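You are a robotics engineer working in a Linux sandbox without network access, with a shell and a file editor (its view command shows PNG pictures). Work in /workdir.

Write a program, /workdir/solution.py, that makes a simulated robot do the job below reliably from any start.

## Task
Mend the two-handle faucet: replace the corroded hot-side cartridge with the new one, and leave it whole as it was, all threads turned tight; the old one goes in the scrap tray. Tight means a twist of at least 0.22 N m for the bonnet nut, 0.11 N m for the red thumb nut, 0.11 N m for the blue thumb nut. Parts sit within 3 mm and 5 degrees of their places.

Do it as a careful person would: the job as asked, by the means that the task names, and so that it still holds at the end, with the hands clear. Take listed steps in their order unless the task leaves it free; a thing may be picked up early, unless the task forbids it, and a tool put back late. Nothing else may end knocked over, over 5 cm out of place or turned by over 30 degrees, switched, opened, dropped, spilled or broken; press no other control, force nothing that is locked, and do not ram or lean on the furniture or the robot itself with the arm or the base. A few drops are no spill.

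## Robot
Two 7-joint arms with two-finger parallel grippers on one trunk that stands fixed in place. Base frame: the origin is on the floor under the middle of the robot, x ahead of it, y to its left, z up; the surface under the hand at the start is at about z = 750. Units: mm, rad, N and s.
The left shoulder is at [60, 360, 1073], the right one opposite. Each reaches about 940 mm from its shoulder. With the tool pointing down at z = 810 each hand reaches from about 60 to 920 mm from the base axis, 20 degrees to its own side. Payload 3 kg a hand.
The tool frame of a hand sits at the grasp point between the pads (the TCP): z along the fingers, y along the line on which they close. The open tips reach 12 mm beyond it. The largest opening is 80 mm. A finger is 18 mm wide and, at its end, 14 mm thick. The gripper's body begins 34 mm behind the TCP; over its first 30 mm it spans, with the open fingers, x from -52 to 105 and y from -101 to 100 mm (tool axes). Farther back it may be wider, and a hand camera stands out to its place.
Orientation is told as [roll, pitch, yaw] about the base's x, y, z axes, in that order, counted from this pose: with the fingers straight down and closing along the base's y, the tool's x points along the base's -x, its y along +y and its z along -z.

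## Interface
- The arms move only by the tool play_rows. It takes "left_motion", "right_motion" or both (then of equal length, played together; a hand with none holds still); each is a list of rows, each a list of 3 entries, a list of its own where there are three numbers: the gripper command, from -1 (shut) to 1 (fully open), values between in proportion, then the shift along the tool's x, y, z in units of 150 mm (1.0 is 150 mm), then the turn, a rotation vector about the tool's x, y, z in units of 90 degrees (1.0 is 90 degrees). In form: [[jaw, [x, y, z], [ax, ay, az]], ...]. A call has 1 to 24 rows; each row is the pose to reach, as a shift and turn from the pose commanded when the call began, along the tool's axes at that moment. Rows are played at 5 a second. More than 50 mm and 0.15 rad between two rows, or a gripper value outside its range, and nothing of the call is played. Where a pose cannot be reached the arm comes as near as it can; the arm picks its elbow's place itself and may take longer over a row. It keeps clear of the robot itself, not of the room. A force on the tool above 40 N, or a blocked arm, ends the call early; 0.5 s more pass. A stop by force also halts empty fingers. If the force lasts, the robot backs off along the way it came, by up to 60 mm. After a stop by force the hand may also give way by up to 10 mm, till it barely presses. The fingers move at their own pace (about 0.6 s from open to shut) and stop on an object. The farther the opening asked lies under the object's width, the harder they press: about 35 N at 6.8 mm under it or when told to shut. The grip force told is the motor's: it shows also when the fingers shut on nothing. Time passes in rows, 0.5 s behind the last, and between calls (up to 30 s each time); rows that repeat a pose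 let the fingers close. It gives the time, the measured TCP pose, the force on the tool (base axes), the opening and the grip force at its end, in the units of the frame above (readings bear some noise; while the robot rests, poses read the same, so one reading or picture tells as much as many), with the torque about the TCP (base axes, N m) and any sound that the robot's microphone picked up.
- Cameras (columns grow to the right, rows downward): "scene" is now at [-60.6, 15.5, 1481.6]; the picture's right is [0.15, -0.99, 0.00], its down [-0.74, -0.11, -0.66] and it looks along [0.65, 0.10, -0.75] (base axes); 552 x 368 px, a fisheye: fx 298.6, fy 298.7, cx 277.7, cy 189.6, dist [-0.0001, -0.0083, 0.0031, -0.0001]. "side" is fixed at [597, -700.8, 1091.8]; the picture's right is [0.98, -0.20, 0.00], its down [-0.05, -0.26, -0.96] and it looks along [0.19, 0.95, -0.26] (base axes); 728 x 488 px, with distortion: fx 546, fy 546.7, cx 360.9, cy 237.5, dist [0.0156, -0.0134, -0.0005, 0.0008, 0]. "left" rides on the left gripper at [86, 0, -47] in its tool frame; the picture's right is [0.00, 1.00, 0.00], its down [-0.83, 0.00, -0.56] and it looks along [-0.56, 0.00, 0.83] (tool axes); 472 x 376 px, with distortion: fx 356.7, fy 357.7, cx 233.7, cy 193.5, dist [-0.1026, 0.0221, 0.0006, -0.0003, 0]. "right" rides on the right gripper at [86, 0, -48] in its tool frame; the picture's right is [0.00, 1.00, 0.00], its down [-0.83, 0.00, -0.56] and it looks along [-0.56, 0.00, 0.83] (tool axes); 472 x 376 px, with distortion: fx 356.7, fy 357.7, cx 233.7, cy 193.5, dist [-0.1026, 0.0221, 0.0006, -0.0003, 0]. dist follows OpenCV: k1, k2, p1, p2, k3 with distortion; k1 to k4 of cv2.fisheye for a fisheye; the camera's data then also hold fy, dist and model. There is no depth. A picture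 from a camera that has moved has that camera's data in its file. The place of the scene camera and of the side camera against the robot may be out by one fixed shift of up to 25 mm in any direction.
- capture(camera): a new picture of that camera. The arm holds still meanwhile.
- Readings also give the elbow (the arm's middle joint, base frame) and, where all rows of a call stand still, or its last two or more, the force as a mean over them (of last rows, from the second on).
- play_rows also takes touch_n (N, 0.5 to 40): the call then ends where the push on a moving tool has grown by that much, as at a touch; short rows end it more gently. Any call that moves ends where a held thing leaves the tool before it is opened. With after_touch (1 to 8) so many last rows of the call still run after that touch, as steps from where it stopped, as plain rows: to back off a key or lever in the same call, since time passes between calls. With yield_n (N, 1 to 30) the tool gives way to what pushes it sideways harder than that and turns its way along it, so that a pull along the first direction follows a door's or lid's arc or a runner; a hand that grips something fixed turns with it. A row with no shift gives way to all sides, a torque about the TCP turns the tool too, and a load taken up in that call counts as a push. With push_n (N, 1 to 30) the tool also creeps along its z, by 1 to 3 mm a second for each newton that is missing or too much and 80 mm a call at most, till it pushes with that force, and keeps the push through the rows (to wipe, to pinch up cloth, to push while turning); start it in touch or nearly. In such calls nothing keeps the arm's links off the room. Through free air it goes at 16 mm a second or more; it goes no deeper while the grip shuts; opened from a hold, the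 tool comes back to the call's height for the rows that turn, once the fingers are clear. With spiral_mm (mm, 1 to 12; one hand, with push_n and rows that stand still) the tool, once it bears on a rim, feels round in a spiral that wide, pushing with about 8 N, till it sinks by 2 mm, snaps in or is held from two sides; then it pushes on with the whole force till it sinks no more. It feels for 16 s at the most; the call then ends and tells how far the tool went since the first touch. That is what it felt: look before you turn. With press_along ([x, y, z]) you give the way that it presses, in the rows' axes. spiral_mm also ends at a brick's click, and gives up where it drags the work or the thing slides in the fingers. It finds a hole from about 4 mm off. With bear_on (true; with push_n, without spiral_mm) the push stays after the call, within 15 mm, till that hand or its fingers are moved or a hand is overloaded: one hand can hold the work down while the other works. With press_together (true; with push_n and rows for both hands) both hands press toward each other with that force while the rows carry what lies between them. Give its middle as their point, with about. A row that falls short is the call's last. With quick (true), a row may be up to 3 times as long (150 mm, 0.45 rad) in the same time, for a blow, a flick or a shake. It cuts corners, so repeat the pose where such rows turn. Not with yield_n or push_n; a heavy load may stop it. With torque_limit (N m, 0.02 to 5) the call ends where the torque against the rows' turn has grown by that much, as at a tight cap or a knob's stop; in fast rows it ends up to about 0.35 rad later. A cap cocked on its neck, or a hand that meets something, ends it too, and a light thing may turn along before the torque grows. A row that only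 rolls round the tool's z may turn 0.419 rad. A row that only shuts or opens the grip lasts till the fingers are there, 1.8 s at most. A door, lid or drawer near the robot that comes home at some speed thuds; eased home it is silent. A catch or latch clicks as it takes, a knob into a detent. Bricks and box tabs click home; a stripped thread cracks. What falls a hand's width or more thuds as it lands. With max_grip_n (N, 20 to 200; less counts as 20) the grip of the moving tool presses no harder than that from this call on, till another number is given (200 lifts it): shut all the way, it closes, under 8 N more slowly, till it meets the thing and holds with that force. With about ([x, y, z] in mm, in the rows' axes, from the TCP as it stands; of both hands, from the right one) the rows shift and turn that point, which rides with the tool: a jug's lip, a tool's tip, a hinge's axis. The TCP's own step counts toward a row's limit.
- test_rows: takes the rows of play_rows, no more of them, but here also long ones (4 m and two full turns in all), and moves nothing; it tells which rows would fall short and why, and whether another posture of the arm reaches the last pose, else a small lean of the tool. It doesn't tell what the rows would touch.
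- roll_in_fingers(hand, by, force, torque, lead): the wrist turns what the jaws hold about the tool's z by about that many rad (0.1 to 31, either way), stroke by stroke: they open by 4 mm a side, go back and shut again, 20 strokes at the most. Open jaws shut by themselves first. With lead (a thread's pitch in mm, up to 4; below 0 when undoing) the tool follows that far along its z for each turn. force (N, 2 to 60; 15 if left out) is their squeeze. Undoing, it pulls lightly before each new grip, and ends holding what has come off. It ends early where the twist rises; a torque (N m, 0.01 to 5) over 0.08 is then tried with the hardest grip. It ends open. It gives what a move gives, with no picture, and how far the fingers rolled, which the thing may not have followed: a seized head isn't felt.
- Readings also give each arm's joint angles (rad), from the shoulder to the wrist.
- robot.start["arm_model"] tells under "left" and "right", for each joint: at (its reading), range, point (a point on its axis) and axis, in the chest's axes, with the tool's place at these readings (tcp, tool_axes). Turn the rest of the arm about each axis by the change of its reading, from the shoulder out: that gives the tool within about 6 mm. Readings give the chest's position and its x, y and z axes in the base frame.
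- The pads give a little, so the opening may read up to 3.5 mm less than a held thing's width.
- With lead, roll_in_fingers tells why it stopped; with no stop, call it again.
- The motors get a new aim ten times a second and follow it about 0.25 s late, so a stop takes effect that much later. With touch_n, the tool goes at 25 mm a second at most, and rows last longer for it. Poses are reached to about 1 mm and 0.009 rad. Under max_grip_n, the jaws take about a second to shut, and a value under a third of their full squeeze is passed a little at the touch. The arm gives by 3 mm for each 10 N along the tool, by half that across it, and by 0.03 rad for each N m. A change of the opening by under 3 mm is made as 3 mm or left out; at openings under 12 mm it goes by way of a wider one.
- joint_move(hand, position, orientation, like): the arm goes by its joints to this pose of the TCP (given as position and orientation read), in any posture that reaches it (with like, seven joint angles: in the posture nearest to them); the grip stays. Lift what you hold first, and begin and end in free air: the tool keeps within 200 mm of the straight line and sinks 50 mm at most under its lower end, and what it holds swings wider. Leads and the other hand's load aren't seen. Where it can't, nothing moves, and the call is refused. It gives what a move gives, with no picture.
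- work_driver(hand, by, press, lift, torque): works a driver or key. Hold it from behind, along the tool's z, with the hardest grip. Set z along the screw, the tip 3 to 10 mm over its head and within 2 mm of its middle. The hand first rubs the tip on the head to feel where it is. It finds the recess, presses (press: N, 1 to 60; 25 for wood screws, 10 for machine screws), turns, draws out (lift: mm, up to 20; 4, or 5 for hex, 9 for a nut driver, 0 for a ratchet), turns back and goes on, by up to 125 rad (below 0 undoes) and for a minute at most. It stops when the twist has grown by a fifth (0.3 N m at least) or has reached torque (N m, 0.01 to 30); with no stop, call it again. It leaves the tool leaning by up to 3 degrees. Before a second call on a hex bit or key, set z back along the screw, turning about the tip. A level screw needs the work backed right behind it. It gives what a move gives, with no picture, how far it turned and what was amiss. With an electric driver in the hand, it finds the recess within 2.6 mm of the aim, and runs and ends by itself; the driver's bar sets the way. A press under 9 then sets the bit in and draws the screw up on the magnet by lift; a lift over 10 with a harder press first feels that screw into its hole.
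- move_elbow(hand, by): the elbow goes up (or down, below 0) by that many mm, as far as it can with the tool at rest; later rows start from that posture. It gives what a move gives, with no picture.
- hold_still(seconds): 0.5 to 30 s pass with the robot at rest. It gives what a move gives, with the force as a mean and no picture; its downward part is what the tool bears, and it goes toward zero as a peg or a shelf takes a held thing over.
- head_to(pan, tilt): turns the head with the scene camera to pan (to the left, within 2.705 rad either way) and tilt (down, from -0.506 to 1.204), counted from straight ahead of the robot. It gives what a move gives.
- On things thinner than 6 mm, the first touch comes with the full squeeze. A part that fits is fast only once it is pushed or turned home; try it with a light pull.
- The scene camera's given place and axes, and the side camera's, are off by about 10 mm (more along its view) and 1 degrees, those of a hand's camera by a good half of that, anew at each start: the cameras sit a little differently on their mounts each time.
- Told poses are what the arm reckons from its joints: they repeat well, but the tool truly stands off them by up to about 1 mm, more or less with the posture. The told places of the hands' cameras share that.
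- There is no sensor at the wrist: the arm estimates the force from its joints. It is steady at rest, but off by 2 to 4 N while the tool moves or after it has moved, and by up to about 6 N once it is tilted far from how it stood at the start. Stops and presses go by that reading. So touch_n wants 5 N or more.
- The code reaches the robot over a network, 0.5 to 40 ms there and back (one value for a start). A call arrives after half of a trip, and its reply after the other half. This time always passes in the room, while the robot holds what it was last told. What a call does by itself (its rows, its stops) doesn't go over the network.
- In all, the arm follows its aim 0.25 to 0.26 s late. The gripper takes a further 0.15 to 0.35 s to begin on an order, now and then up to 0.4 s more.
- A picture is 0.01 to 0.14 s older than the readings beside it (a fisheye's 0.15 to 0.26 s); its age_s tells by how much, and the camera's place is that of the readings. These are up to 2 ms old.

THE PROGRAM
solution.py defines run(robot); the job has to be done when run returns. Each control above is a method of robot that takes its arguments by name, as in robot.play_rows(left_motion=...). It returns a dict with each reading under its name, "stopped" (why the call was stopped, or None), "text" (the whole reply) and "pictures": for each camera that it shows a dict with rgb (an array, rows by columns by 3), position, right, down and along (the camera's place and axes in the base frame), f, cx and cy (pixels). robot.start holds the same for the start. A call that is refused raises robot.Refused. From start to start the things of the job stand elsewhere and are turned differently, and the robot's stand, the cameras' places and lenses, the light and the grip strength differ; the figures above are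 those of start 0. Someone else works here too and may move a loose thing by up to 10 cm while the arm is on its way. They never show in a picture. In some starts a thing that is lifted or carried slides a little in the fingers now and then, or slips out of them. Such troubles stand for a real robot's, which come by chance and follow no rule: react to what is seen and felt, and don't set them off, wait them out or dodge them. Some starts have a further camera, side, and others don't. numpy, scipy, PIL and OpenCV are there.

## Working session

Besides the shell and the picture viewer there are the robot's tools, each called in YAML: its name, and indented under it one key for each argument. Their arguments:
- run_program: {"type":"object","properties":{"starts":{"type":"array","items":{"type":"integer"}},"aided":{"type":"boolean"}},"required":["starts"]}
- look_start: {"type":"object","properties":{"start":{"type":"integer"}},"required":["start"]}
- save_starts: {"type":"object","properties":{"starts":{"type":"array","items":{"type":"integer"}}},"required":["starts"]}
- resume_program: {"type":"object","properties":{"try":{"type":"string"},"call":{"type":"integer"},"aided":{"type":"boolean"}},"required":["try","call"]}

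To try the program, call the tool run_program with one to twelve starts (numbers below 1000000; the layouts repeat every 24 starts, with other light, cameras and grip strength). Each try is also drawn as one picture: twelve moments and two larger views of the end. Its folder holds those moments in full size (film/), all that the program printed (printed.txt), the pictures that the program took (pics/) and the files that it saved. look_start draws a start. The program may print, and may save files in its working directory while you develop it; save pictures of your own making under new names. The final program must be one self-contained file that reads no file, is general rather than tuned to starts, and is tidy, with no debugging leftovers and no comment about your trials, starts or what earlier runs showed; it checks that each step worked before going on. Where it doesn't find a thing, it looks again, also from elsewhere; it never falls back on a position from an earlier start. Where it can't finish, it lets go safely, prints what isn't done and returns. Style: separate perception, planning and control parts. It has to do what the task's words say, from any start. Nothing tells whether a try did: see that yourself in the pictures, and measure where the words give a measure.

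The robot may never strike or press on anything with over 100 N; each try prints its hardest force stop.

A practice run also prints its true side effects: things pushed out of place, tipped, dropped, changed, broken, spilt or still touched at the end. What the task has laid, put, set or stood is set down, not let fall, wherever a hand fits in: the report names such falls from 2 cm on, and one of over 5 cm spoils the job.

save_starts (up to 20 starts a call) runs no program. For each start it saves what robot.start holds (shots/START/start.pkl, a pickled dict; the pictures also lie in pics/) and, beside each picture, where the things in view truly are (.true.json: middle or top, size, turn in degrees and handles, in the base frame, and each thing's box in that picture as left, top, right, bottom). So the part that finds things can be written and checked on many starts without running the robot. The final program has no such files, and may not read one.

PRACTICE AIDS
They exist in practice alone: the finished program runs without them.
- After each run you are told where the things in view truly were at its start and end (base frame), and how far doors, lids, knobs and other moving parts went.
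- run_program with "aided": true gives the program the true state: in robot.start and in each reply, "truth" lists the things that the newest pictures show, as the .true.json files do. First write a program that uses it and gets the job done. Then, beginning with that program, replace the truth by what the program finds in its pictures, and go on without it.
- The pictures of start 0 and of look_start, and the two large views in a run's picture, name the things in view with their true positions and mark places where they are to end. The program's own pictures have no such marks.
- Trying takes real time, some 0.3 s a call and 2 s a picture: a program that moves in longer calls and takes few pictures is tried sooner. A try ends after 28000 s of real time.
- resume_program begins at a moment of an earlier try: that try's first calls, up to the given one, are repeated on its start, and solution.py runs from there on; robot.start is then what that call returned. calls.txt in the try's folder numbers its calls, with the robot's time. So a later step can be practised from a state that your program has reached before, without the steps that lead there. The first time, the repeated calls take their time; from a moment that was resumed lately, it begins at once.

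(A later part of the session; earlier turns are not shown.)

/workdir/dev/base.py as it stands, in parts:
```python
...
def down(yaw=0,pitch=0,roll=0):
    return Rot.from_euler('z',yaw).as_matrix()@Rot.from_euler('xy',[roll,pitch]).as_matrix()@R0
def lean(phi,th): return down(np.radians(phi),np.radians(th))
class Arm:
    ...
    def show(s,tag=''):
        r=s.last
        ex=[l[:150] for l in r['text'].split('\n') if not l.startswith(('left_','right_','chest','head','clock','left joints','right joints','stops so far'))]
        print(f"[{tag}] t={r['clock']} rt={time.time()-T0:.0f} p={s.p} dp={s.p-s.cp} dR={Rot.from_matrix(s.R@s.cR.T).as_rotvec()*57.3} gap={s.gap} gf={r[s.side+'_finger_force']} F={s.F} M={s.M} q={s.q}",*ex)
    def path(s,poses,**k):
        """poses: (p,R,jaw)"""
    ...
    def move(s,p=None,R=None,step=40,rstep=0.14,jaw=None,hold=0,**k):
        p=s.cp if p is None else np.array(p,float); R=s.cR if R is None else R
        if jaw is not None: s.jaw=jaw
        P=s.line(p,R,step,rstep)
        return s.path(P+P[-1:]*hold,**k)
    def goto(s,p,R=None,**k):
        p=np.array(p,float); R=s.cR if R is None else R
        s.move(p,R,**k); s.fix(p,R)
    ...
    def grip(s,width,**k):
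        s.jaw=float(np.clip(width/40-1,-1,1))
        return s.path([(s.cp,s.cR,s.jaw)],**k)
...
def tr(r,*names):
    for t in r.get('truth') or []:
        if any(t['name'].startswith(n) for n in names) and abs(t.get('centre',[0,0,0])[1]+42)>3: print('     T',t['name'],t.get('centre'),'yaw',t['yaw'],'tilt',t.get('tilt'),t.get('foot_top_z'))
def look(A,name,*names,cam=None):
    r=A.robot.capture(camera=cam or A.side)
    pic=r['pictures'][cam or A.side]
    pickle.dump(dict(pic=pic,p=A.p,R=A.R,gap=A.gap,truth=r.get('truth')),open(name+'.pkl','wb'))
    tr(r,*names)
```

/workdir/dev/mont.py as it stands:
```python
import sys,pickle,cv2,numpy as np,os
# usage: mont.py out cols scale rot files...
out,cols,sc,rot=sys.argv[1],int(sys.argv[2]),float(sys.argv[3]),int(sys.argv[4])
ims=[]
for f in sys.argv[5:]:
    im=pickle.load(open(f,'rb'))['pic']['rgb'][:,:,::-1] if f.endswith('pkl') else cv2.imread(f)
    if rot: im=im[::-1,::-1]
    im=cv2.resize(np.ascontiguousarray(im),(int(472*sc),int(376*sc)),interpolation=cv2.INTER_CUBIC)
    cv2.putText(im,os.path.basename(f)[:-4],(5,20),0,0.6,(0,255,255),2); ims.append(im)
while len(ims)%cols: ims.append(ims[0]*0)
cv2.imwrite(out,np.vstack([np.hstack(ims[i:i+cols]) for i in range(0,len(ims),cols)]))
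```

run_program:
  starts: [0,1,2,3]
  aided: true

```text
start 0: the program ran to its end; ended at 20 s after 9 calls; force stops 0; side effects: none; picture: runs/006_start0/film.png
truly, at the start (base frame, mm): two-handle faucet middle [730.0, 60.0, 816.0], turned -90.0 degrees; new cartridge middle [773.0, 296.0, 790.0], turned -3.0 degrees; trim cover middle [773.0, 162.0, 818.0], turned -90.0 degrees; faucet handle middle [773.0, 162.0, 852.0], turned -90.0 degrees; trim cover middle [773.0, -42.0, 818.0], turned -90.0 degrees; faucet handle middle [773.0, -42.0, 852.0], turned -90.0 degrees; red thumb nut middle [773.0, 162.0, 874.0], turned -90.0 degrees; blue thumb nut middle [773.0, -42.0, 874.0], turned -90.0 degrees; scrap tray inside top [740.0, -180.0, 754.0], turned -90.0 degrees; spares dish middle [773.0, 296.0, 757.0], turned -93.0 degrees; scrap tray middle [740.0, -180.0, 761.0], turned -90.0 degrees
truly, at the end (base frame, mm): two-handle faucet middle [730.0, 60.0, 816.0], turned -90.0 degrees; new cartridge middle [773.0, 296.0, 790.0], turned -3.0 degrees; trim cover middle [773.0, 162.0, 818.0], turned -90.0 degrees; faucet handle middle [773.0, 162.0, 852.0], turned -90.0 degrees; trim cover middle [773.0, -42.0, 818.0], turned -90.0 degrees; faucet handle middle [773.0, -42.0, 852.0], turned -90.0 degrees; red thumb nut middle [773.0, 162.0, 874.0], turned -90.0 degrees; blue thumb nut middle [773.0, -42.0, 874.0], turned -90.0 degrees; scrap tray inside top [740.0, -180.0, 754.0], turned -90.0 degrees; scrap tray middle [740.0, -180.0, 761.0], turned -90.0 degrees; spares dish middle [773.0, 296.0, 757.0], turned -93.0 degrees
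10:36:54
[l] t=1.8 rt=2 p=[559.9  99.4 990.1] dp=[-0.1 -0.6  0.1] dR=[ 0.11 -0.    0.  ] gap=80.0 gf=0.0 F=[ 0.3  0.9 -0.8] M=[-0.12 -0.01 -0.07] q=[ 0.24  0.14  0.24  2.11 -0.05  0.89  0.51]
[r] t=4.7 rt=6 p=[ 560.2 -170.3 1070.7] dp=[ 0.2 -0.3  0.7] dR=[ 0.   -0.24  0.02] gap=80.0 gf=0.0 F=[-0.5 -0.1  1.7] M=[-0.08  0.07 -0.24] q=[ 0.45 -0.08 -0.23  2.24  0.71  0.97 -1.76]
[r] t=5.8 rt=7 p=[ 559.6 -150.5 1069.6] dp=[-0.4 -0.5 -0.4] dR=[ 0.    0.22 -0.06] gap=80.0 gf=0.0 F=[-1.3 -3.   1.1] M=[ 0.16  0.03 -0.16] q=[ 0.43 -0.03 -0.28  2.26  1.15  1.11 -2.08]
[pic] t=5.8 rt=10 p=[ 559.6 -150.5 1069.6] dp=[-0.4 -0.5 -0.4] dR=[ 0.    0.22 -0.06] gap=80.0 gf=0.0 F=[-1.3 -3.   1.1] M=[ 0.16  0.03 -0.16] q=[ 0.43 -0.03 -0.28  2.26  1.15  1.11 -2.08]
[l] t=7.0 rt=11 p=[560.3  59.8 990. ] dp=[ 0.3 -0.2  0. ] dR=[-0.11  0.11 -0.11] gap=36.2 gf=0.0 F=[-2.  -1.   1.2] M=[ 0.19 -0.18 -0.18] q=[ 0.28  0.2   0.27  2.04 -0.07  0.91  0.58]
[l] t=9.9 rt=16 p=[559.8  59.7 990.4] dp=[-0.2 -0.3  0.4] dR=[ 0.23  0.11 -0.18] gap=36.2 gf=0.1 F=[0.9 2.1 0.3] M=[-0.31  0.06 -0.06] q=[ 0.15  0.21  0.41  2.04 -0.11  0.92 -0.96]
[hold] t=20.4 rt=27 p=[559.9  59.7 990.5] dp=[-0.1 -0.3  0.5] dR=[ 0.17  0.11 -0.01] gap=36.2 gf=0.0 F=[0.7 2.1 0.3] M=[-0.27  0.02 -0.09] q=[ 0.15  0.21  0.41  2.04 -0.1   0.92 -0.96]
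10:37:21

start 1: the program ran to its end; ended at 20 s after 9 calls; force stops 0; side effects: none; picture: runs/006_start1/film.png
truly, at the start (base frame, mm): two-handle faucet middle [730.0, 60.0, 816.0], turned -90.0 degrees; new cartridge middle [746.0, 286.0, 790.0], turned -5.0 degrees; trim cover middle [773.0, 162.0, 818.0], turned -90.0 degrees; faucet handle middle [773.0, 162.0, 852.0], turned -90.0 degrees; trim cover middle [773.0, -42.0, 818.0], turned -90.0 degrees; faucet handle middle [773.0, -42.0, 852.0], turned -90.0 degrees; red thumb nut middle [773.0, 162.0, 874.0], turned -90.0 degrees; blue thumb nut middle [773.0, -42.0, 874.0], turned -90.0 degrees; scrap tray inside top [740.0, -180.0, 754.0], turned -90.0 degrees; spares dish middle [746.0, 286.0, 757.0], turned -95.0 degrees; scrap tray middle [740.0, -180.0, 761.0], turned -90.0 degrees
truly, at the end (base frame, mm): two-handle faucet middle [730.0, 60.0, 816.0], turned -90.0 degrees; new cartridge middle [746.0, 286.0, 790.0], turned -5.0 degrees; trim cover middle [773.0, 162.0, 818.0], turned -90.0 degrees; faucet handle middle [773.0, 162.0, 852.0], turned -90.0 degrees; trim cover middle [773.0, -42.0, 818.0], turned -90.0 degrees; faucet handle middle [773.0, -42.0, 852.0], turned -90.0 degrees; red thumb nut middle [773.0, 162.0, 874.0], turned -90.0 degrees; blue thumb nut middle [773.0, -42.0, 874.0], turned -90.0 degrees; scrap tray inside top [740.0, -180.0, 754.0], turned -90.0 degrees; scrap tray middle [740.0, -180.0, 761.0], turned -90.0 degrees; spares dish middle [746.0, 286.0, 757.0], turned -95.0 degrees
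10:36:54
[l] t=1.8 rt=3 p=[559.9  99.2 989.9] dp=[-0.1 -0.8 -0.1] dR=[0.11 0.   0.11] gap=80.0 gf=0.1 F=[-0.7  1.2 -0.3] M=[-0.15  0.2   0.13] q=[ 0.24  0.14  0.24  2.11 -0.05  0.89  0.52]
[r] t=4.7 rt=6 p=[ 560.2 -170.  1070.7] dp=[0.2 0.  0.7] dR=[0.06 0.   0.18] gap=80.0 gf=0.1 F=[ 1.2 -0.2 -0.5] M=[-0.02  0.04  0.01] q=[ 0.42 -0.08 -0.21  2.23  0.71  0.98 -1.77]
[r] t=5.8 rt=8 p=[ 560.2 -150.1 1070.2] dp=[ 0.2 -0.1  0.2] dR=[-0.06 -0.    0.01] gap=80.0 gf=0.0 F=[ 2.8  2.9 -0.8] M=[-0.01  0.15 -0.04] q=[ 0.41 -0.03 -0.26  2.26  1.15  1.11 -2.08]
[pic] t=5.8 rt=10 p=[ 560.2 -150.1 1070.2] dp=[ 0.2 -0.1  0.2] dR=[-0.06 -0.    0.01] gap=80.0 gf=0.0 F=[ 2.8  2.9 -0.8] M=[-0.01  0.15 -0.04] q=[ 0.41 -0.03 -0.26  2.26  1.15  1.11 -2.08]
[l] t=7.0 rt=12 p=[559.9  59.9 990. ] dp=[-0.1 -0.1  0. ] dR=[0.11 0.   0.  ] gap=36.5 gf=0.1 F=[0.  0.4 0.5] M=[-0.15  0.17  0.  ] q=[ 0.28  0.2   0.27  2.04 -0.07  0.91  0.59]
[l] t=9.9 rt=17 p=[559.6  59.7 990.5] dp=[-0.4 -0.3  0.5] dR=[ 0.23 -0.   -0.07] gap=36.5 gf=0.0 F=[ 0.3  1.1 -0.3] M=[-0.32  0.31  0.02] q=[ 0.15  0.21  0.41  2.04 -0.11  0.92 -0.96]
[hold] t=20.5 rt=28 p=[559.7  59.7 990.5] dp=[-0.3 -0.3  0.5] dR=[0.17 0.   0.1 ] gap=36.5 gf=0.0 F=[ 0.4  0.9 -0.4] M=[-0.29  0.31  0.02] q=[ 0.15  0.21  0.41  2.04 -0.11  0.92 -0.95]
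10:37:22

start 2: the program ran to its end; ended at 20 s after 9 calls; force stops 0; side effects: none; picture: runs/006_start2/film.png
truly, at the start (base frame, mm): two-handle faucet middle [730.0, 60.0, 816.0], turned -90.0 degrees; new cartridge middle [771.0, 292.0, 790.0], turned -1.0 degrees; trim cover middle [773.0, 162.0, 818.0], turned -90.0 degrees; faucet handle middle [773.0, 162.0, 852.0], turned -90.0 degrees; trim cover middle [773.0, -42.0, 818.0], turned -90.0 degrees; faucet handle middle [773.0, -42.0, 852.0], turned -90.0 degrees; red thumb nut middle [773.0, 162.0, 874.0], turned -90.0 degrees; blue thumb nut middle [773.0, -42.0, 874.0], turned -90.0 degrees; scrap tray inside top [740.0, -180.0, 754.0], turned -90.0 degrees; scrap tray middle [740.0, -180.0, 761.0], turned -90.0 degrees
truly, at the end (base frame, mm): two-handle faucet middle [730.0, 60.0, 816.0], turned -90.0 degrees; new cartridge middle [771.0, 292.0, 790.0], turned -1.0 degrees; trim cover middle [773.0, 162.0, 818.0], turned -90.0 degrees; faucet handle middle [773.0, 162.0, 852.0], turned -90.0 degrees; trim cover middle [773.0, -42.0, 818.0], turned -90.0 degrees; faucet handle middle [773.0, -42.0, 852.0], turned -90.0 degrees; red thumb nut middle [773.0, 162.0, 874.0], turned -90.0 degrees; blue thumb nut middle [773.0, -42.0, 874.0], turned -90.0 degrees; scrap tray inside top [740.0, -180.0, 754.0], turned -90.0 degrees; scrap tray middle [740.0, -180.0, 761.0], turned -90.0 degrees; spares dish middle [771.0, 292.0, 757.0], turned -91.0 degrees
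10:36:52
[l] t=1.6 rt=2 p=[559.7  99.9 990.1] dp=[-0.3 -0.1  0.1] dR=[ 0.11 -0.   -0.11] gap=80.1 gf=0.1 F=[-0.1 -1.5  1.8] M=[0.11 0.15 0.  ] q=[ 0.27  0.14  0.22  2.11 -0.04  0.89  0.51]
[r] t=4.5 rt=6 p=[ 559.7 -169.6 1070.5] dp=[-0.3  0.4  0.5] dR=[ 0.   -0.33 -0.04] gap=80.1 gf=0.1 F=[2.2 0.7 1.3] M=[-0.15  0.02 -0.01] q=[ 0.38 -0.08 -0.16  2.24  0.71  0.97 -1.77]
[r] t=5.6 rt=7 p=[ 559.  -150.2 1069.9] dp=[-1.  -0.2 -0.1] dR=[-0.06 -0.1  -0.02] gap=80.1 gf=0.1 F=[3.1 1.2 1.1] M=[-0.2  -0.07  0.31] q=[ 0.36 -0.03 -0.21  2.26  1.15  1.11 -2.09]
[pic] t=5.6 rt=10 p=[ 559.  -150.2 1069.9] dp=[-1.  -0.2 -0.1] dR=[-0.06 -0.1  -0.02] gap=80.1 gf=0.1 F=[3.1 1.2 1.1] M=[-0.2  -0.07  0.31] q=[ 0.36 -0.03 -0.21  2.26  1.15  1.11 -2.09]
[l] t=6.8 rt=11 p=[560.1  60.2 989.9] dp=[ 0.1  0.2 -0.1] dR=[-0.23  0.23 -0.11] gap=36.4 gf=0.0 F=[ 0.1 -0.1  0.7] M=[ 0.03 -0.03  0.07] q=[ 0.31  0.2   0.24  2.04 -0.05  0.91  0.57]
[l] t=9.9 rt=16 p=[560.   60.1 990.3] dp=[0.  0.1 0.3] dR=[-0.11  0.23 -0.01] gap=36.4 gf=0.2 F=[0.5 0.4 0.3] M=[ 0.14 -0.05  0.08] q=[ 0.18  0.21  0.38  2.04 -0.09  0.92 -0.97]
[hold] t=20.4 rt=28 p=[560.   60.2 990.3] dp=[0.  0.2 0.3] dR=[ 0.    0.23 -0.07] gap=36.4 gf=0.0 F=[0.4 0.7 0.3] M=[ 0.08 -0.02  0.14] q=[ 0.18  0.21  0.38  2.04 -0.09  0.92 -0.97]
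10:37:19

start 3: the program ran to its end; ended at 22 s after 9 calls; force stops 0; side effects: none; picture: runs/006_start3/film.png
truly, at the start (base frame, mm): two-handle faucet middle [730.0, 60.0, 816.0], turned -90.0 degrees; new cartridge middle [758.0, 302.0, 790.0], turned 28.0 degrees; trim cover middle [773.0, 162.0, 818.0], turned -90.0 degrees; faucet handle middle [773.0, 162.0, 852.0], turned -90.0 degrees; trim cover middle [773.0, -42.0, 818.0], turned -90.0 degrees; faucet handle middle [773.0, -42.0, 852.0], turned -90.0 degrees; red thumb nut middle [773.0, 162.0, 874.0], turned -90.0 degrees; blue thumb nut middle [773.0, -42.0, 874.0], turned -90.0 degrees; scrap tray inside top [740.0, -180.0, 754.0], turned -90.0 degrees; scrap tray middle [740.0, -180.0, 761.0], turned -90.0 degrees; spares dish middle [758.0, 302.0, 757.0], turned -62.0 degrees
truly, at the end (base frame, mm): two-handle faucet middle [730.0, 60.0, 816.0], turned -90.0 degrees; new cartridge middle [758.0, 302.0, 790.0], turned 28.0 degrees; trim cover middle [773.0, 162.0, 818.0], turned -90.0 degrees; faucet handle middle [773.0, 162.0, 852.0], turned -90.0 degrees; trim cover middle [773.0, -42.0, 818.0], turned -90.0 degrees; faucet handle middle [773.0, -42.0, 852.0], turned -90.0 degrees; red thumb nut middle [773.0, 162.0, 874.0], turned -90.0 degrees; blue thumb nut middle [773.0, -42.0, 874.0], turned -90.0 degrees; scrap tray inside top [740.0, -180.0, 754.0], turned -90.0 degrees; scrap tray middle [740.0, -180.0, 761.0], turned -90.0 degrees; spares dish middle [758.0, 302.0, 757.0], turned -62.0 degrees
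10:36:55
[l] t=1.9 rt=2 p=[559.6 100.3 990.4] dp=[-0.4  0.3  0.4] dR=[ 0.  0. -0.] gap=80.1 gf=0.0 F=[ 1.4 -0.4  0.3] M=[-0.04  0.21  0.15] q=[ 0.33  0.14  0.15  2.12 -0.03  0.89  0.5 ]
[r] t=4.9 rt=6 p=[ 560.  -169.6 1070.6] dp=[0.  0.4 0.6] dR=[-0.17 -0.09  0.06] gap=80.1 gf=0.1 F=[-0.2 -0.9  0.3] M=[ 0.2  -0.03 -0.18] q=[ 0.32 -0.08 -0.1   2.24  0.71  0.98 -1.77]
[r] t=6.0 rt=8 p=[ 559.9 -150.  1070.2] dp=[-0.1  0.   0.2] dR=[-0.17  0.06  0.11] gap=80.1 gf=0.0 F=[-1.  -2.2 -1. ] M=[ 0.31 -0.02 -0.35] q=[ 0.3  -0.03 -0.15  2.25  1.15  1.12 -2.08]
[pic] t=6.0 rt=10 p=[ 559.9 -150.  1070.2] dp=[-0.1  0.   0.2] dR=[-0.17  0.06  0.11] gap=80.1 gf=0.0 F=[-1.  -2.2 -1. ] M=[ 0.31 -0.02 -0.35] q=[ 0.3  -0.03 -0.15  2.25  1.15  1.12 -2.08]
[l] t=8.1 rt=13 p=[559.4  60.  990. ] dp=[-0.6  0.   0. ] dR=[-0.11  0.11  0.11] gap=35.7 gf=0.1 F=[1.3 1.5 0.5] M=[-0.22  0.3   0.18] q=[ 0.37  0.19  0.18  2.04 -0.04  0.91  0.57]
[l] t=11.1 rt=17 p=[559.5  59.5 990.2] dp=[-0.5 -0.5  0.2] dR=[ 0.23  0.11 -0.41] gap=35.7 gf=0.1 F=[0.4 0.6 0.7] M=[0.02 0.22 0.21] q=[ 0.24  0.2   0.32  2.04 -0.08  0.92 -0.98]
[hold] t=21.6 rt=30 p=[559.5  59.5 990.2] dp=[-0.5 -0.5  0.2] dR=[ 0.23  0.11 -0.13] gap=35.7 gf=0.1 F=[0.5 0.6 0.8] M=[0.03 0.22 0.22] q=[ 0.24  0.2   0.32  2.04 -0.08  0.92 -0.98]
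10:37:24
```

```bash
cd /workdir; ls runs; for R in $(ls -d runs/* | tail -4); do cut -c1-100 $R/printed.txt; done; R=$(ls -d runs/*start0 | tail -1); python3 dev/mont.py pics/a.png 2 2 1 $R/h0.pkl $R/h1.pkl $R/h2.pkl
```

```text
003_start0
004_start0
005_start0
006_start0
006_start1
006_start2
006_start3
10:36:54
[l] t=1.8 rt=2 p=[559.9  99.4 990.1] dp=[-0.1 -0.6  0.1] dR=[ 0.11 -0.    0.  ] gap=80.0 gf=0.0 F=[ 
[r] t=4.7 rt=6 p=[ 560.2 -170.3 1070.7] dp=[ 0.2 -0.3  0.7] dR=[ 0.   -0.24  0.02] gap=80.0 gf=0.0 F
[r] t=5.8 rt=7 p=[ 559.6 -150.5 1069.6] dp=[-0.4 -0.5 -0.4] dR=[ 0.    0.22 -0.06] gap=80.0 gf=0.0 F
[pic] t=5.8 rt=10 p=[ 559.6 -150.5 1069.6] dp=[-0.4 -0.5 -0.4] dR=[ 0.    0.22 -0.06] gap=80.0 gf=0.
[l] t=7.0 rt=11 p=[560.3  59.8 990. ] dp=[ 0.3 -0.2  0. ] dR=[-0.11  0.11 -0.11] gap=36.2 gf=0.0 F=[
[l] t=9.9 rt=16 p=[559.8  59.7 990.4] dp=[-0.2 -0.3  0.4] dR=[ 0.23  0.11 -0.18] gap=36.2 gf=0.1 F=[
[hold] t=20.4 rt=27 p=[559.9  59.7 990.5] dp=[-0.1 -0.3  0.5] dR=[ 0.17  0.11 -0.01] gap=36.2 gf=0.0
10:37:21
10:36:54
[l] t=1.8 rt=3 p=[559.9  99.2 989.9] dp=[-0.1 -0.8 -0.1] dR=[0.11 0.   0.11] gap=80.0 gf=0.1 F=[-0.7
[r] t=4.7 rt=6 p=[ 560.2 -170.  1070.7] dp=[0.2 0.  0.7] dR=[0.06 0.   0.18] gap=80.0 gf=0.1 F=[ 1.2
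[r] t=5.8 rt=8 p=[ 560.2 -150.1 1070.2] dp=[ 0.2 -0.1  0.2] dR=[-0.06 -0.    0.01] gap=80.0 gf=0.0 F
[pic] t=5.8 rt=10 p=[ 560.2 -150.1 1070.2] dp=[ 0.2 -0.1  0.2] dR=[-0.06 -0.    0.01] gap=80.0 gf=0.
[l] t=7.0 rt=12 p=[559.9  59.9 990. ] dp=[-0.1 -0.1  0. ] dR=[0.11 0.   0.  ] gap=36.5 gf=0.1 F=[0. 
[l] t=9.9 rt=17 p=[559.6  59.7 990.5] dp=[-0.4 -0.3  0.5] dR=[ 0.23 -0.   -0.07] gap=36.5 gf=0.0 F=[
[hold] t=20.5 rt=28 p=[559.7  59.7 990.5] dp=[-0.3 -0.3  0.5] dR=[0.17 0.   0.1 ] gap=36.5 gf=0.0 F=
10:37:22
10:36:52
[l] t=1.6 rt=2 p=[559.7  99.9 990.1] dp=[-0.3 -0.1  0.1] dR=[ 0.11 -0.   -0.11] gap=80.1 gf=0.1 F=[-
[r] t=4.5 rt=6 p=[ 559.7 -169.6 1070.5] dp=[-0.3  0.4  0.5] dR=[ 0.   -0.33 -0.04] gap=80.1 gf=0.1 F
[r] t=5.6 rt=7 p=[ 559.  -150.2 1069.9] dp=[-1.  -0.2 -0.1] dR=[-0.06 -0.1  -0.02] gap=80.1 gf=0.1 F
[pic] t=5.6 rt=10 p=[ 559.  -150.2 1069.9] dp=[-1.  -0.2 -0.1] dR=[-0.06 -0.1  -0.02] gap=80.1 gf=0.
[l] t=6.8 rt=11 p=[560.1  60.2 989.9] dp=[ 0.1  0.2 -0.1] dR=[-0.23  0.23 -0.11] gap=36.4 gf=0.0 F=[
[l] t=9.9 rt=16 p=[560.   60.1 990.3] dp=[0.  0.1 0.3] dR=[-0.11  0.23 -0.01] gap=36.4 gf=0.2 F=[0.5
[hold] t=20.4 rt=28 p=[560.   60.2 990.3] dp=[0.  0.2 0.3] dR=[ 0.    0.23 -0.07] gap=36.4 gf=0.0 F=
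10:37:19
10:36:55
[l] t=1.9 rt=2 p=[559.6 100.3 990.4] dp=[-0.4  0.3  0.4] dR=[ 0.  0. -0.] gap=80.1 gf=0.0 F=[ 1.4 -0
[r] t=4.9 rt=6 p=[ 560.  -169.6 1070.6] dp=[0.  0.4 0.6] dR=[-0.17 -0.09  0.06] gap=80.1 gf=0.1 F=[-
[r] t=6.0 rt=8 p=[ 559.9 -150.  1070.2] dp=[-0.1  0.   0.2] dR=[-0.17  0.06  0.11] gap=80.1 gf=0.0 F
[pic] t=6.0 rt=10 p=[ 559.9 -150.  1070.2] dp=[-0.1  0.   0.2] dR=[-0.17  0.06  0.11] gap=80.1 gf=0.
[l] t=8.1 rt=13 p=[559.4  60.  990. ] dp=[-0.6  0.   0. ] dR=[-0.11  0.11  0.11] gap=35.7 gf=0.1 F=[
[l] t=11.1 rt=17 p=[559.5  59.5 990.2] dp=[-0.5 -0.5  0.2] dR=[ 0.23  0.11 -0.41] gap=35.7 gf=0.1 F=
[hold] t=21.6 rt=30 p=[559.5  59.5 990.2] dp=[-0.5 -0.5  0.2] dR=[ 0.23  0.11 -0.13] gap=35.7 gf=0.1
10:37:24
```

View /workdir/pics/a.png

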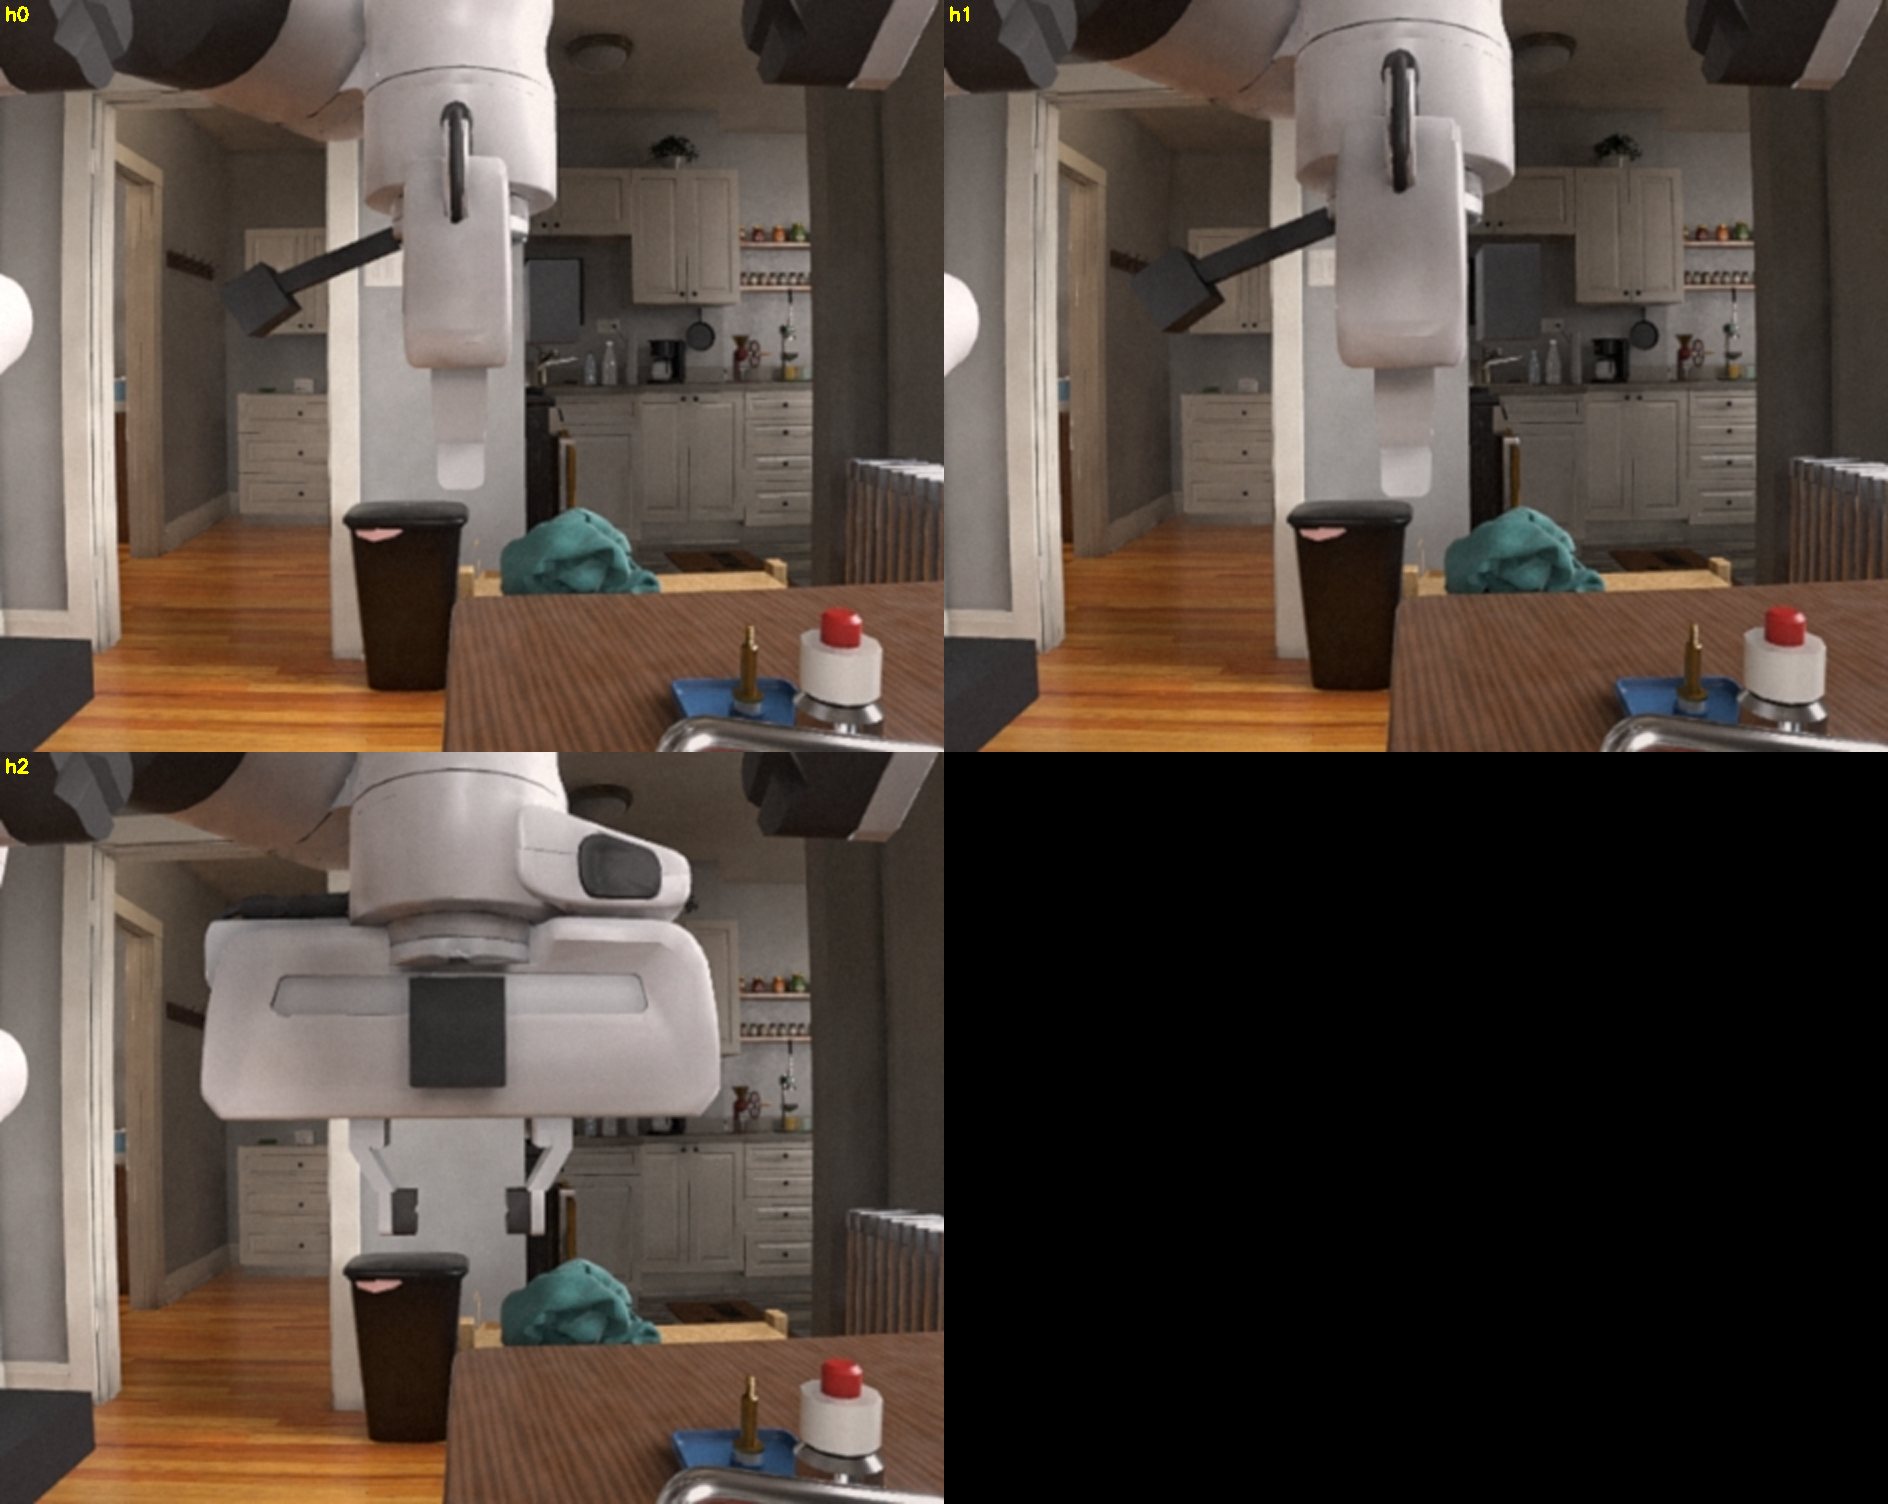

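```bash
cd /workdir; cat >> dev/base.py <<'E'
def which(robot):
    p=robot.start['left_position']
    tab={0:(540.2,257.8),1:(611.7,297.5),2:(517.9,199.0),3:(531.7,186.5),4:(499.3,225.8),6:(498.3,190.3),7:(523.7,179.8),9:(520.1,221.1),10:(574.6,215.1)}
    return min(tab,key=lambda k:np.hypot(tab[k][0]-p[0],tab[k][1]-p[1]))
def gp(c,h,phi,th,g):
    R=lean(phi,th); return np.array([c[0],c[1],h])-g*R[:,2],R
def arc(c,h0,h1,f0,f1,th,g,jaw,dmax=8.4):
    n=max(1,int(np.ceil(abs(f1-f0)/dmax)))
    return [(*gp(c,h0+(h1-h0)*i/n,f0+(f1-f0)*i/n,th,g),jaw) for i in range(1,n+1)]
def J(w): return w/40-1
E
cat > dev/e5.py <<'E'
def thumb_off(L,c):
    f0,f1=-190,80
    L.move([*c,950],down(0),jaw=J(34))
    L.move([*c,950],lean(-95,0),rstep=0.41);L.move([*c,950],lean(f0,0),rstep=0.41)
    h=880
    L.goto([*c,h],step=25); L.show('at'); look(L,'t0','red')
    for k in range(7):
        L.grip(0,max_grip_n=20); L.show('grip')
        if k==0:
            for d in (3,6,9,15,25):
                L.path(arc(c,h,h,f0+d-1,f0+d,0,0,-1)); L.show(f'loosen{d}'); tr(L.last,'red')
            L.path(arc(c,h,h+.75,f0+25,f1,0,0,-1,23))
        else: L.path(arc(c,h,h+.75,f0,f1,0,0,-1,23))
        h+=.75; L.show('turned'); tr(L.last,'red','two')
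        z0=L.p[2]; L.move(L.cp+[0,0,2.5]); L.show('pull'); tr(L.last,'red','two')
        if L.p[2]-z0>1.7: break
        L.move(L.cp-[0,0,2.5]); L.grip(34); L.path(arc(c,h,h,f1,f0,0,0,J(34),23))
    L.move([*c,915],step=10); L.show('up'); L.move(R=down(0),rstep=.41)
def put(L,xy,h,phi,th,g,w,name):
    p,R=gp(xy,h+8,phi,th,g)
    L.move([p[0],p[1],L.cp[2]],R); L.goto(p,R,step=30)
    L.move(L.cp-[0,0,14],touch_n=5); L.show('put'); L.grip(w); L.move(L.cp+[0,0,60],step=30); look(L,'put_'+name,name)
def main(L,var):
    c=np.array([773,162.])
    thumb_off(L,c)
    L.move([620,300,915]); put(L,(620,300),764,0,0,0,40,'red')
    L.move([620,300,915],jaw=1); L.move([*c,915]); L.goto([*c,860],step=20); L.grip(0); L.show('handle')
    L.move([*c,905],step=12); L.move([620,370,905]); put(L,(620,370),771,0,0,0,70,'faucet h')
    L.move([620,370,920],jaw=J(70)); L.move([*c,920],lean(90,0)); L.move(*gp(c,900,90,40,4)); look(L,'c0','trim')
    L.goto(*gp(c,824,90,40,4),step=15); L.show('cover'); look(L,'c1','trim'); L.grip(0); L.show('cover')
    L.move(L.cp+[0,0,85],step=10); L.show('up'); look(L,'c2','trim')
    L.move(*gp((640,240),909,90,40,4)); put(L,(640,240),772,90,40,4,70,'trim')
    L.move(L.cp+[0,0,70],jaw=J(46)); L.move(*gp(c,900,90,40,4)); look(L,'n0','bonnet')
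    L.move(*gp(c,860,90,40,4)); look(L,'n1','bonnet')
    f0,f1,h=(85,145,819) if var==0 else (90,150,819)
    L.goto(*gp(c,h,f0,40,4),step=15); L.show('nut'); look(L,'n2','bonnet')
    kw={} if var==0 else dict(yield_n=4)
    for k in range(26):
        L.grip(0); L.show('grip')
        if k==0:
            for d in (3,6,9,15):
                L.path(arc(c,h,h,f0+d-1,f0+d,40,4,-1)); L.show(f'loosen{d}'); tr(L.last,'bonnet')
            L.path(arc(c,h,h+.25,f0+15,f1,40,4,-1),**kw)
        else: L.path(arc(c,h,h+.25,f0,f1,40,4,-1),**kw)
        h+=.25; L.show(f'turned{k}'); tr(L.last,'bonnet','two')
        if k in(0,6): look(L,f'n3_{k}')
        if k>5:
            z0=L.p[2]; L.move(L.cp+[0,0,2.5]); L.show('pull')
            if L.p[2]-z0>1.9: break
            L.move(L.cp-[0,0,2.5])
        L.grip(46); L.path(arc(c,h,h,f1,f0,40,4,J(46)))
    L.path(arc(c,h+2.5,h+2.5,f1,100,40,4,-1))
    L.move(L.cp+[0,0,80],step=10); L.show('up'); look(L,'n4','bonnet','corr')
def mass(L):
    c=np.array([773,162.])
    L.move([*c,950],down(0),jaw=J(34)); L.goto([*c,880],step=25); L.grip(0,max_grip_n=40); L.show('grip')
    for i in range(7):
        L.move(L.cp+[0,0,1]); L.show('lift'); tr(L.last,'two')
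    L.move(L.cp-[0,0,7],step=2); L.grip(34); L.goto([*c,880]); L.grip(0); L.show('grip')
    for i in range(5):
        L.move(L.cp+[1,0,0]); L.show('push x'); tr(L.last,'two','red')
    L.move(L.cp-[5,0,0],step=1);
    for i in range(5):
        L.move(L.cp+[0,1,0]); L.show('push y'); tr(L.last,'two','red')
def strip(L):
    c=np.array([773,162.])
    L.move([*c,950],down(0),jaw=J(34)); L.goto([*c,880],step=25); look(L,'s0'); L.grip(0,max_grip_n=20); L.show('grip')
    for d in list(range(2,21,2))+list(range(30,100,10)):
        L.path(arc(c,880,880,-d+1,-d,0,0,-1,23)); L.show(f'tight{d}'); tr(L.last,'red','two')
    L.grip(0,max_grip_n=200)
    for d in range(100,190,10):
        L.path(arc(c,880,880,-d+1,-d,0,0,-1,23)); L.show(f'tight{d}'); tr(L.last,'red','two')
def run(robot):
    L=Arm(robot,'left'); k=which(robot)
    if k==0: main(L,0)
    if k==2: main(L,1)
    if k==1: mass(L)
    if k==3: strip(L)
    import sys; sys.stdout.flush(); print('\n'*3000)
E
sed -i "s/    import sys; sys.stdout.flush(); print('\\\\n'\*3000)/    print(' '*2500)/" dev/e5.py; tail -3 dev/e5.py; cat dev/base.py dev/e5.py > solution.py
```

```text
    if k==1: mass(L)
    if k==3: strip(L)
    print(' '*2500)
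```

run_program:
  starts: [0,1,2,3]
  aided: true

```text
start 0: the program ran to its end; ended at 278 s after 207 calls; force stops 0; side effects: tap nut hot is still touched; picture: runs/007_start0/film.png
truly, at the start (base frame, mm): two-handle faucet middle [730.0, 60.0, 816.0], turned -90.0 degrees; new cartridge middle [773.0, 296.0, 790.0], turned -3.0 degrees; trim cover middle [773.0, 162.0, 818.0], turned -90.0 degrees; faucet handle middle [773.0, 162.0, 852.0], turned -90.0 degrees; trim cover middle [773.0, -42.0, 818.0], turned -90.0 degrees; faucet handle middle [773.0, -42.0, 852.0], turned -90.0 degrees; red thumb nut middle [773.0, 162.0, 874.0], turned -90.0 degrees; blue thumb nut middle [773.0, -42.0, 874.0], turned -90.0 degrees; scrap tray inside top [740.0, -180.0, 754.0], turned -90.0 degrees; spares dish middle [773.0, 296.0, 757.0], turned -93.0 degrees; scrap tray middle [740.0, -180.0, 761.0], turned -90.0 degrees
truly, at the end (base frame, mm): two-handle faucet middle [730.0, 61.0, 816.0], turned -90.0 degrees; new cartridge middle [773.0, 296.0, 790.0], turned -3.0 degrees; trim cover middle [641.0, 240.0, 766.0], turned -89.0 degrees; faucet handle middle [620.0, 370.0, 763.0], turned -90.0 degrees; trim cover middle [773.0, -41.0, 818.0], turned -90.0 degrees; faucet handle middle [773.0, -41.0, 852.0], turned -90.0 degrees; bonnet nut middle [772.0, 162.0, 905.0], turned -5.0 degrees; red thumb nut middle [620.0, 301.0, 758.0], turned 103.0 degrees; blue thumb nut middle [773.0, -41.0, 874.0], turned -90.0 degrees; corroded hot-side cartridge middle [773.0, 162.0, 838.0], turned -90.0 degrees; scrap tray inside top [740.0, -180.0, 754.0], turned -90.0 degrees; spares dish middle [773.0, 296.0, 757.0], turned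 -93.0 degrees; faucet leaflet middle [1089.0, 22.0, 883.0], turned -92.0 degrees; scrap tray middle [740.0, -180.0, 761.0], turned -90.0 degrees; folded grey t-shirt middle [837.0, -9.0, 529.0], turned -1.0 degrees
truly, parts that move: brown carton back bottom flap turns from 90 (shut) to 0 (open) degrees: 0 at the start, 0 to 0 on the way, 0 at the end; brown carton front bottom flap turns from 90 (shut) to 0 (open) degrees: 0 at the start, 0 to 0 on the way, 0 at the end; brown carton left bottom flap turns from 90 (shut) to 0 (open) degrees: 0 at the start, 0 to 0 on the way, 0 at the end

start 1: the program ran to its end; ended at 24 s after 27 calls; force stops 0; side effects: tap top hot is still touched; picture: runs/007_start1/film.png
truly, at the start (base frame, mm): two-handle faucet middle [730.0, 60.0, 816.0], turned -90.0 degrees; new cartridge middle [746.0, 286.0, 790.0], turned -5.0 degrees; trim cover middle [773.0, 162.0, 818.0], turned -90.0 degrees; faucet handle middle [773.0, 162.0, 852.0], turned -90.0 degrees; trim cover middle [773.0, -42.0, 818.0], turned -90.0 degrees; faucet handle middle [773.0, -42.0, 852.0], turned -90.0 degrees; red thumb nut middle [773.0, 162.0, 874.0], turned -90.0 degrees; blue thumb nut middle [773.0, -42.0, 874.0], turned -90.0 degrees; scrap tray inside top [740.0, -180.0, 754.0], turned -90.0 degrees; spares dish middle [746.0, 286.0, 757.0], turned -95.0 degrees; scrap tray middle [740.0, -180.0, 761.0], turned -90.0 degrees
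truly, at the end (base frame, mm): two-handle faucet middle [731.0, 61.0, 816.0], turned -90.0 degrees; new cartridge middle [746.0, 286.0, 790.0], turned -5.0 degrees; trim cover middle [774.0, 162.0, 818.0], turned -90.0 degrees; faucet handle middle [774.0, 162.0, 852.0], turned -90.0 degrees; trim cover middle [773.0, -41.0, 818.0], turned -90.0 degrees; faucet handle middle [773.0, -41.0, 852.0], turned -90.0 degrees; red thumb nut middle [774.0, 162.0, 874.0], turned -90.0 degrees; blue thumb nut middle [773.0, -41.0, 874.0], turned -90.0 degrees; scrap tray inside top [740.0, -180.0, 754.0], turned -90.0 degrees; spares dish middle [746.0, 286.0, 757.0], turned -95.0 degrees; faucet leaflet middle [1055.0, 54.0, 883.0], turned -85.0 degrees; scrap tray middle [740.0, -180.0, 761.0], turned -90.0 degrees; brown carton back bottom flap middle [721.0, 200.0, 460.0], turned to 0.0 degrees (shut 90.0, open 0.0)
truly, parts that move: brown carton back bottom flap turns from 90 (shut) to 0 (open) degrees: 0 at the start, 0 to 0 on the way, 0 at the end

start 2: the program crashed; ended at 276 s after 205 calls; force stops 0; side effects: tap nut hot is still touched; picture: runs/007_start2/film.png
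truly, at the start (base frame, mm): two-handle faucet middle [730.0, 60.0, 816.0], turned -90.0 degrees; new cartridge middle [771.0, 292.0, 790.0], turned -1.0 degrees; trim cover middle [773.0, 162.0, 818.0], turned -90.0 degrees; faucet handle middle [773.0, 162.0, 852.0], turned -90.0 degrees; trim cover middle [773.0, -42.0, 818.0], turned -90.0 degrees; faucet handle middle [773.0, -42.0, 852.0], turned -90.0 degrees; red thumb nut middle [773.0, 162.0, 874.0], turned -90.0 degrees; blue thumb nut middle [773.0, -42.0, 874.0], turned -90.0 degrees; scrap tray inside top [740.0, -180.0, 754.0], turned -90.0 degrees; scrap tray middle [740.0, -180.0, 761.0], turned -90.0 degrees
truly, at the end (base frame, mm): two-handle faucet middle [731.0, 61.0, 816.0], turned -90.0 degrees; new cartridge middle [771.0, 292.0, 790.0], turned -1.0 degrees; trim cover middle [640.0, 239.0, 766.0], turned -90.0 degrees; faucet handle middle [620.0, 371.0, 763.0], turned -90.0 degrees; trim cover middle [773.0, -41.0, 818.0], turned -90.0 degrees; faucet handle middle [773.0, -41.0, 852.0], turned -90.0 degrees; bonnet nut middle [774.0, 163.0, 825.0], turned 38.0 degrees; red thumb nut middle [620.0, 300.0, 758.0], turned 104.0 degrees; blue thumb nut middle [773.0, -41.0, 874.0], turned -90.0 degrees; corroded hot-side cartridge middle [774.0, 162.0, 839.0], turned -90.0 degrees; scrap tray inside top [740.0, -180.0, 754.0], turned -90.0 degrees; spares dish middle [771.0, 292.0, 757.0], turned -91.0 degrees; faucet leaflet middle [1075.0, 50.0, 883.0], turned -98.0 degrees; folded beige t-shirt middle [829.0, -15.0, 549.0], turned 1.0 degrees; scrap tray middle [740.0, -180.0, 761.0], turned -90.0 degrees; folded grey t-shirt middle [837.0, -9.0, 529.0], turned -1.0 degrees
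truly, parts that move: brown carton back bottom flap turns from 90 (shut) to 0 (open) degrees: 0 at the start, 0 to 0 on the way, 0 at the end; brown carton front bottom flap turns from 90 (shut) to 0 (open) degrees: 0 at the start, 0 to 0 on the way, 0 at the end; brown carton left bottom flap turns from 90 (shut) to 0 (open) degrees: 0 at the start, 0 to 0 on the way, 0 at the end
0, 831.0]
[pull] t=259.5 rt=777 p=[771.4 163.8 828.1] dp=[-0.2  0.3 -0.7] dR=[0.   0.   0.11] gap=35.3 gf=18.4 F=[-2.8 -1.3  1.1] M=[-0.11  0.19  0.01] q=[ 0.12  0.83  0.3   1.66  1.3  -0.05  1.54]
[grip] t=265.0 rt=786 p=[773.6 166.1 826.3] dp=[ 0.6   1.53 -0.26] dR=[ 0.18 -0.13  0.18] gap=35.3 gf=18.6 F=[-0.9  0.2  3. ] M=[ 0.18 -0.06  0.34] q=[-0.01  0.91  0.2   1.42  0.72  0.87  1.2 ]
[turned18] t=267.1 rt=793 p=[770.7 164.1 827.2] dp=[0. 0. 0.] dR=[0. 0. 0.] gap=35.3 gf=18.6 F=[1.1 1.8 1.8] M=[-0.24  0.3   0.02] q=[ 0.1   0.83  0.32  1.66  1.32 -0.05  1.51]
     T two-handle faucet [731.0, 61.0, 816.0] yaw -90.0 tilt 0 [750.0, 881.0]
     T bonnet nut [774.0, 163.0, 823.0] yaw -24.0 tilt 1 [814.0, 832.0]
[pull] t=267.8 rt=795 p=[770.9 164.3 829. ] dp=[ 0.2  0.2 -0.7] dR=[-0.    0.   -0.11] gap=35.3 gf=18.7 F=[1.1 1.4 1.6] M=[-0.3   0.16 -0.12] q=[ 0.1   0.83  0.31  1.66  1.32 -0.04  1.52]
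[grip] t=273.2 rt=807 p=[773.9 165.1 826.3] dp=[ 0.9   0.53 -0.51] dR=[-0.22  0.   -0.05] gap=35.3 gf=18.1 F=[-0.6  0.3  0.7] M=[-0.11  0.03  0.18] q=[-0.01  0.91  0.2   1.41  0.72  0.88  1.2 ]
[turned19] t=275.3 rt=816 p=[771.5 163.5 826.7] dp=[0. 0. 0.] dR=[0. 0. 0.] gap=35.3 gf=18.1 F=[ 0.9 -2.3  0.9] M=[-0.02  0.26  0.13] q=[ 0.12  0.83  0.3   1.66  1.31 -0.04  1.55]
     T two-handle faucet [731.0, 61.0, 816.0] yaw -90.0 tilt 0 [750.0, 881.0]
     T bonnet nut [774.0, 163.0, 822.0] yaw 38.0 tilt 0 [813.0, 831.0]
[pull] t=276.0 rt=819 p=[771.6 163.7 829.4] dp=[0.1 0.2 0.2] dR=[ 0.05 -0.09 -0.1 ] gap=35.3 gf=17.6 F=[ 1.1 -0.7  1.2] M=[0.01 0.19 0.07] q=[ 0.13  0.82  0.29  1.66  1.3  -0.03  1.56]
Traceback (most recent call last):
  File "solution.py", line 152, in run
    if k==2: main(L,1)
             ~~~~^^^^^
  File "solution.py", line 128, in main
    L.path(arc(c,h+2.5,h+2.5,f1,100,40,4,-1))
    ~~~~~~^^^^^^^^^^^^^^^^^^^^^^^^^^^^^^^^^^^
  File "solution.py", line 29, in path
    r=s.take(s.robot.play_rows(**{s.side+'_motion':rows},**k))
             ~~~~~~~~~~~~~~~~~^^^^^^^^^^^^^^^^^^^^^^^^^^^^^^^
Refused: row 1 steps farther than a row can; nothing moved

start 3: the program ran to its end; ended at 29 s after 33 calls; force stops 0; side effects: tap top hot is still touched; picture: runs/007_start3/film.png
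truly, at the start (base frame, mm): two-handle faucet middle [730.0, 60.0, 816.0], turned -90.0 degrees; new cartridge middle [758.0, 302.0, 790.0], turned 28.0 degrees; trim cover middle [773.0, 162.0, 818.0], turned -90.0 degrees; faucet handle middle [773.0, 162.0, 852.0], turned -90.0 degrees; trim cover middle [773.0, -42.0, 818.0], turned -90.0 degrees; faucet handle middle [773.0, -42.0, 852.0], turned -90.0 degrees; red thumb nut middle [773.0, 162.0, 874.0], turned -90.0 degrees; blue thumb nut middle [773.0, -42.0, 874.0], turned -90.0 degrees; scrap tray inside top [740.0, -180.0, 754.0], turned -90.0 degrees; scrap tray middle [740.0, -180.0, 761.0], turned -90.0 degrees; spares dish middle [758.0, 302.0, 757.0], turned -62.0 degrees
truly, at the end (base frame, mm): two-handle faucet middle [730.0, 60.0, 816.0], turned -90.0 degrees; new cartridge middle [758.0, 302.0, 790.0], turned 28.0 degrees; trim cover middle [773.0, 162.0, 818.0], turned -90.0 degrees; faucet handle middle [773.0, 162.0, 852.0], turned -91.0 degrees; trim cover middle [773.0, -42.0, 818.0], turned -90.0 degrees; faucet handle middle [773.0, -42.0, 852.0], turned -90.0 degrees; red thumb nut middle [773.0, 162.0, 874.0], turned -108.0 degrees; blue thumb nut middle [773.0, -42.0, 874.0], turned -90.0 degrees; scrap tray inside top [740.0, -180.0, 754.0], turned -90.0 degrees; spares dish middle [758.0, 302.0, 757.0], turned -62.0 degrees; faucet leaflet middle [1063.0, 53.0, 883.0], turned -95.0 degrees; scrap tray middle [740.0, -180.0, 761.0], turned -90.0 degrees; folded grey t-shirt middle [837.0, -9.0, 529.0], turned -1.0 degrees; brown carton back bottom flap middle [721.0, 200.0, 460.0], turned to 0.0 degrees (shut 90.0, open 0.0)
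truly, parts that move: brown carton back bottom flap turns from 90 (shut) to 0 (open) degrees: 0 at the start, 0 to 0 on the way, 0 at the end
```

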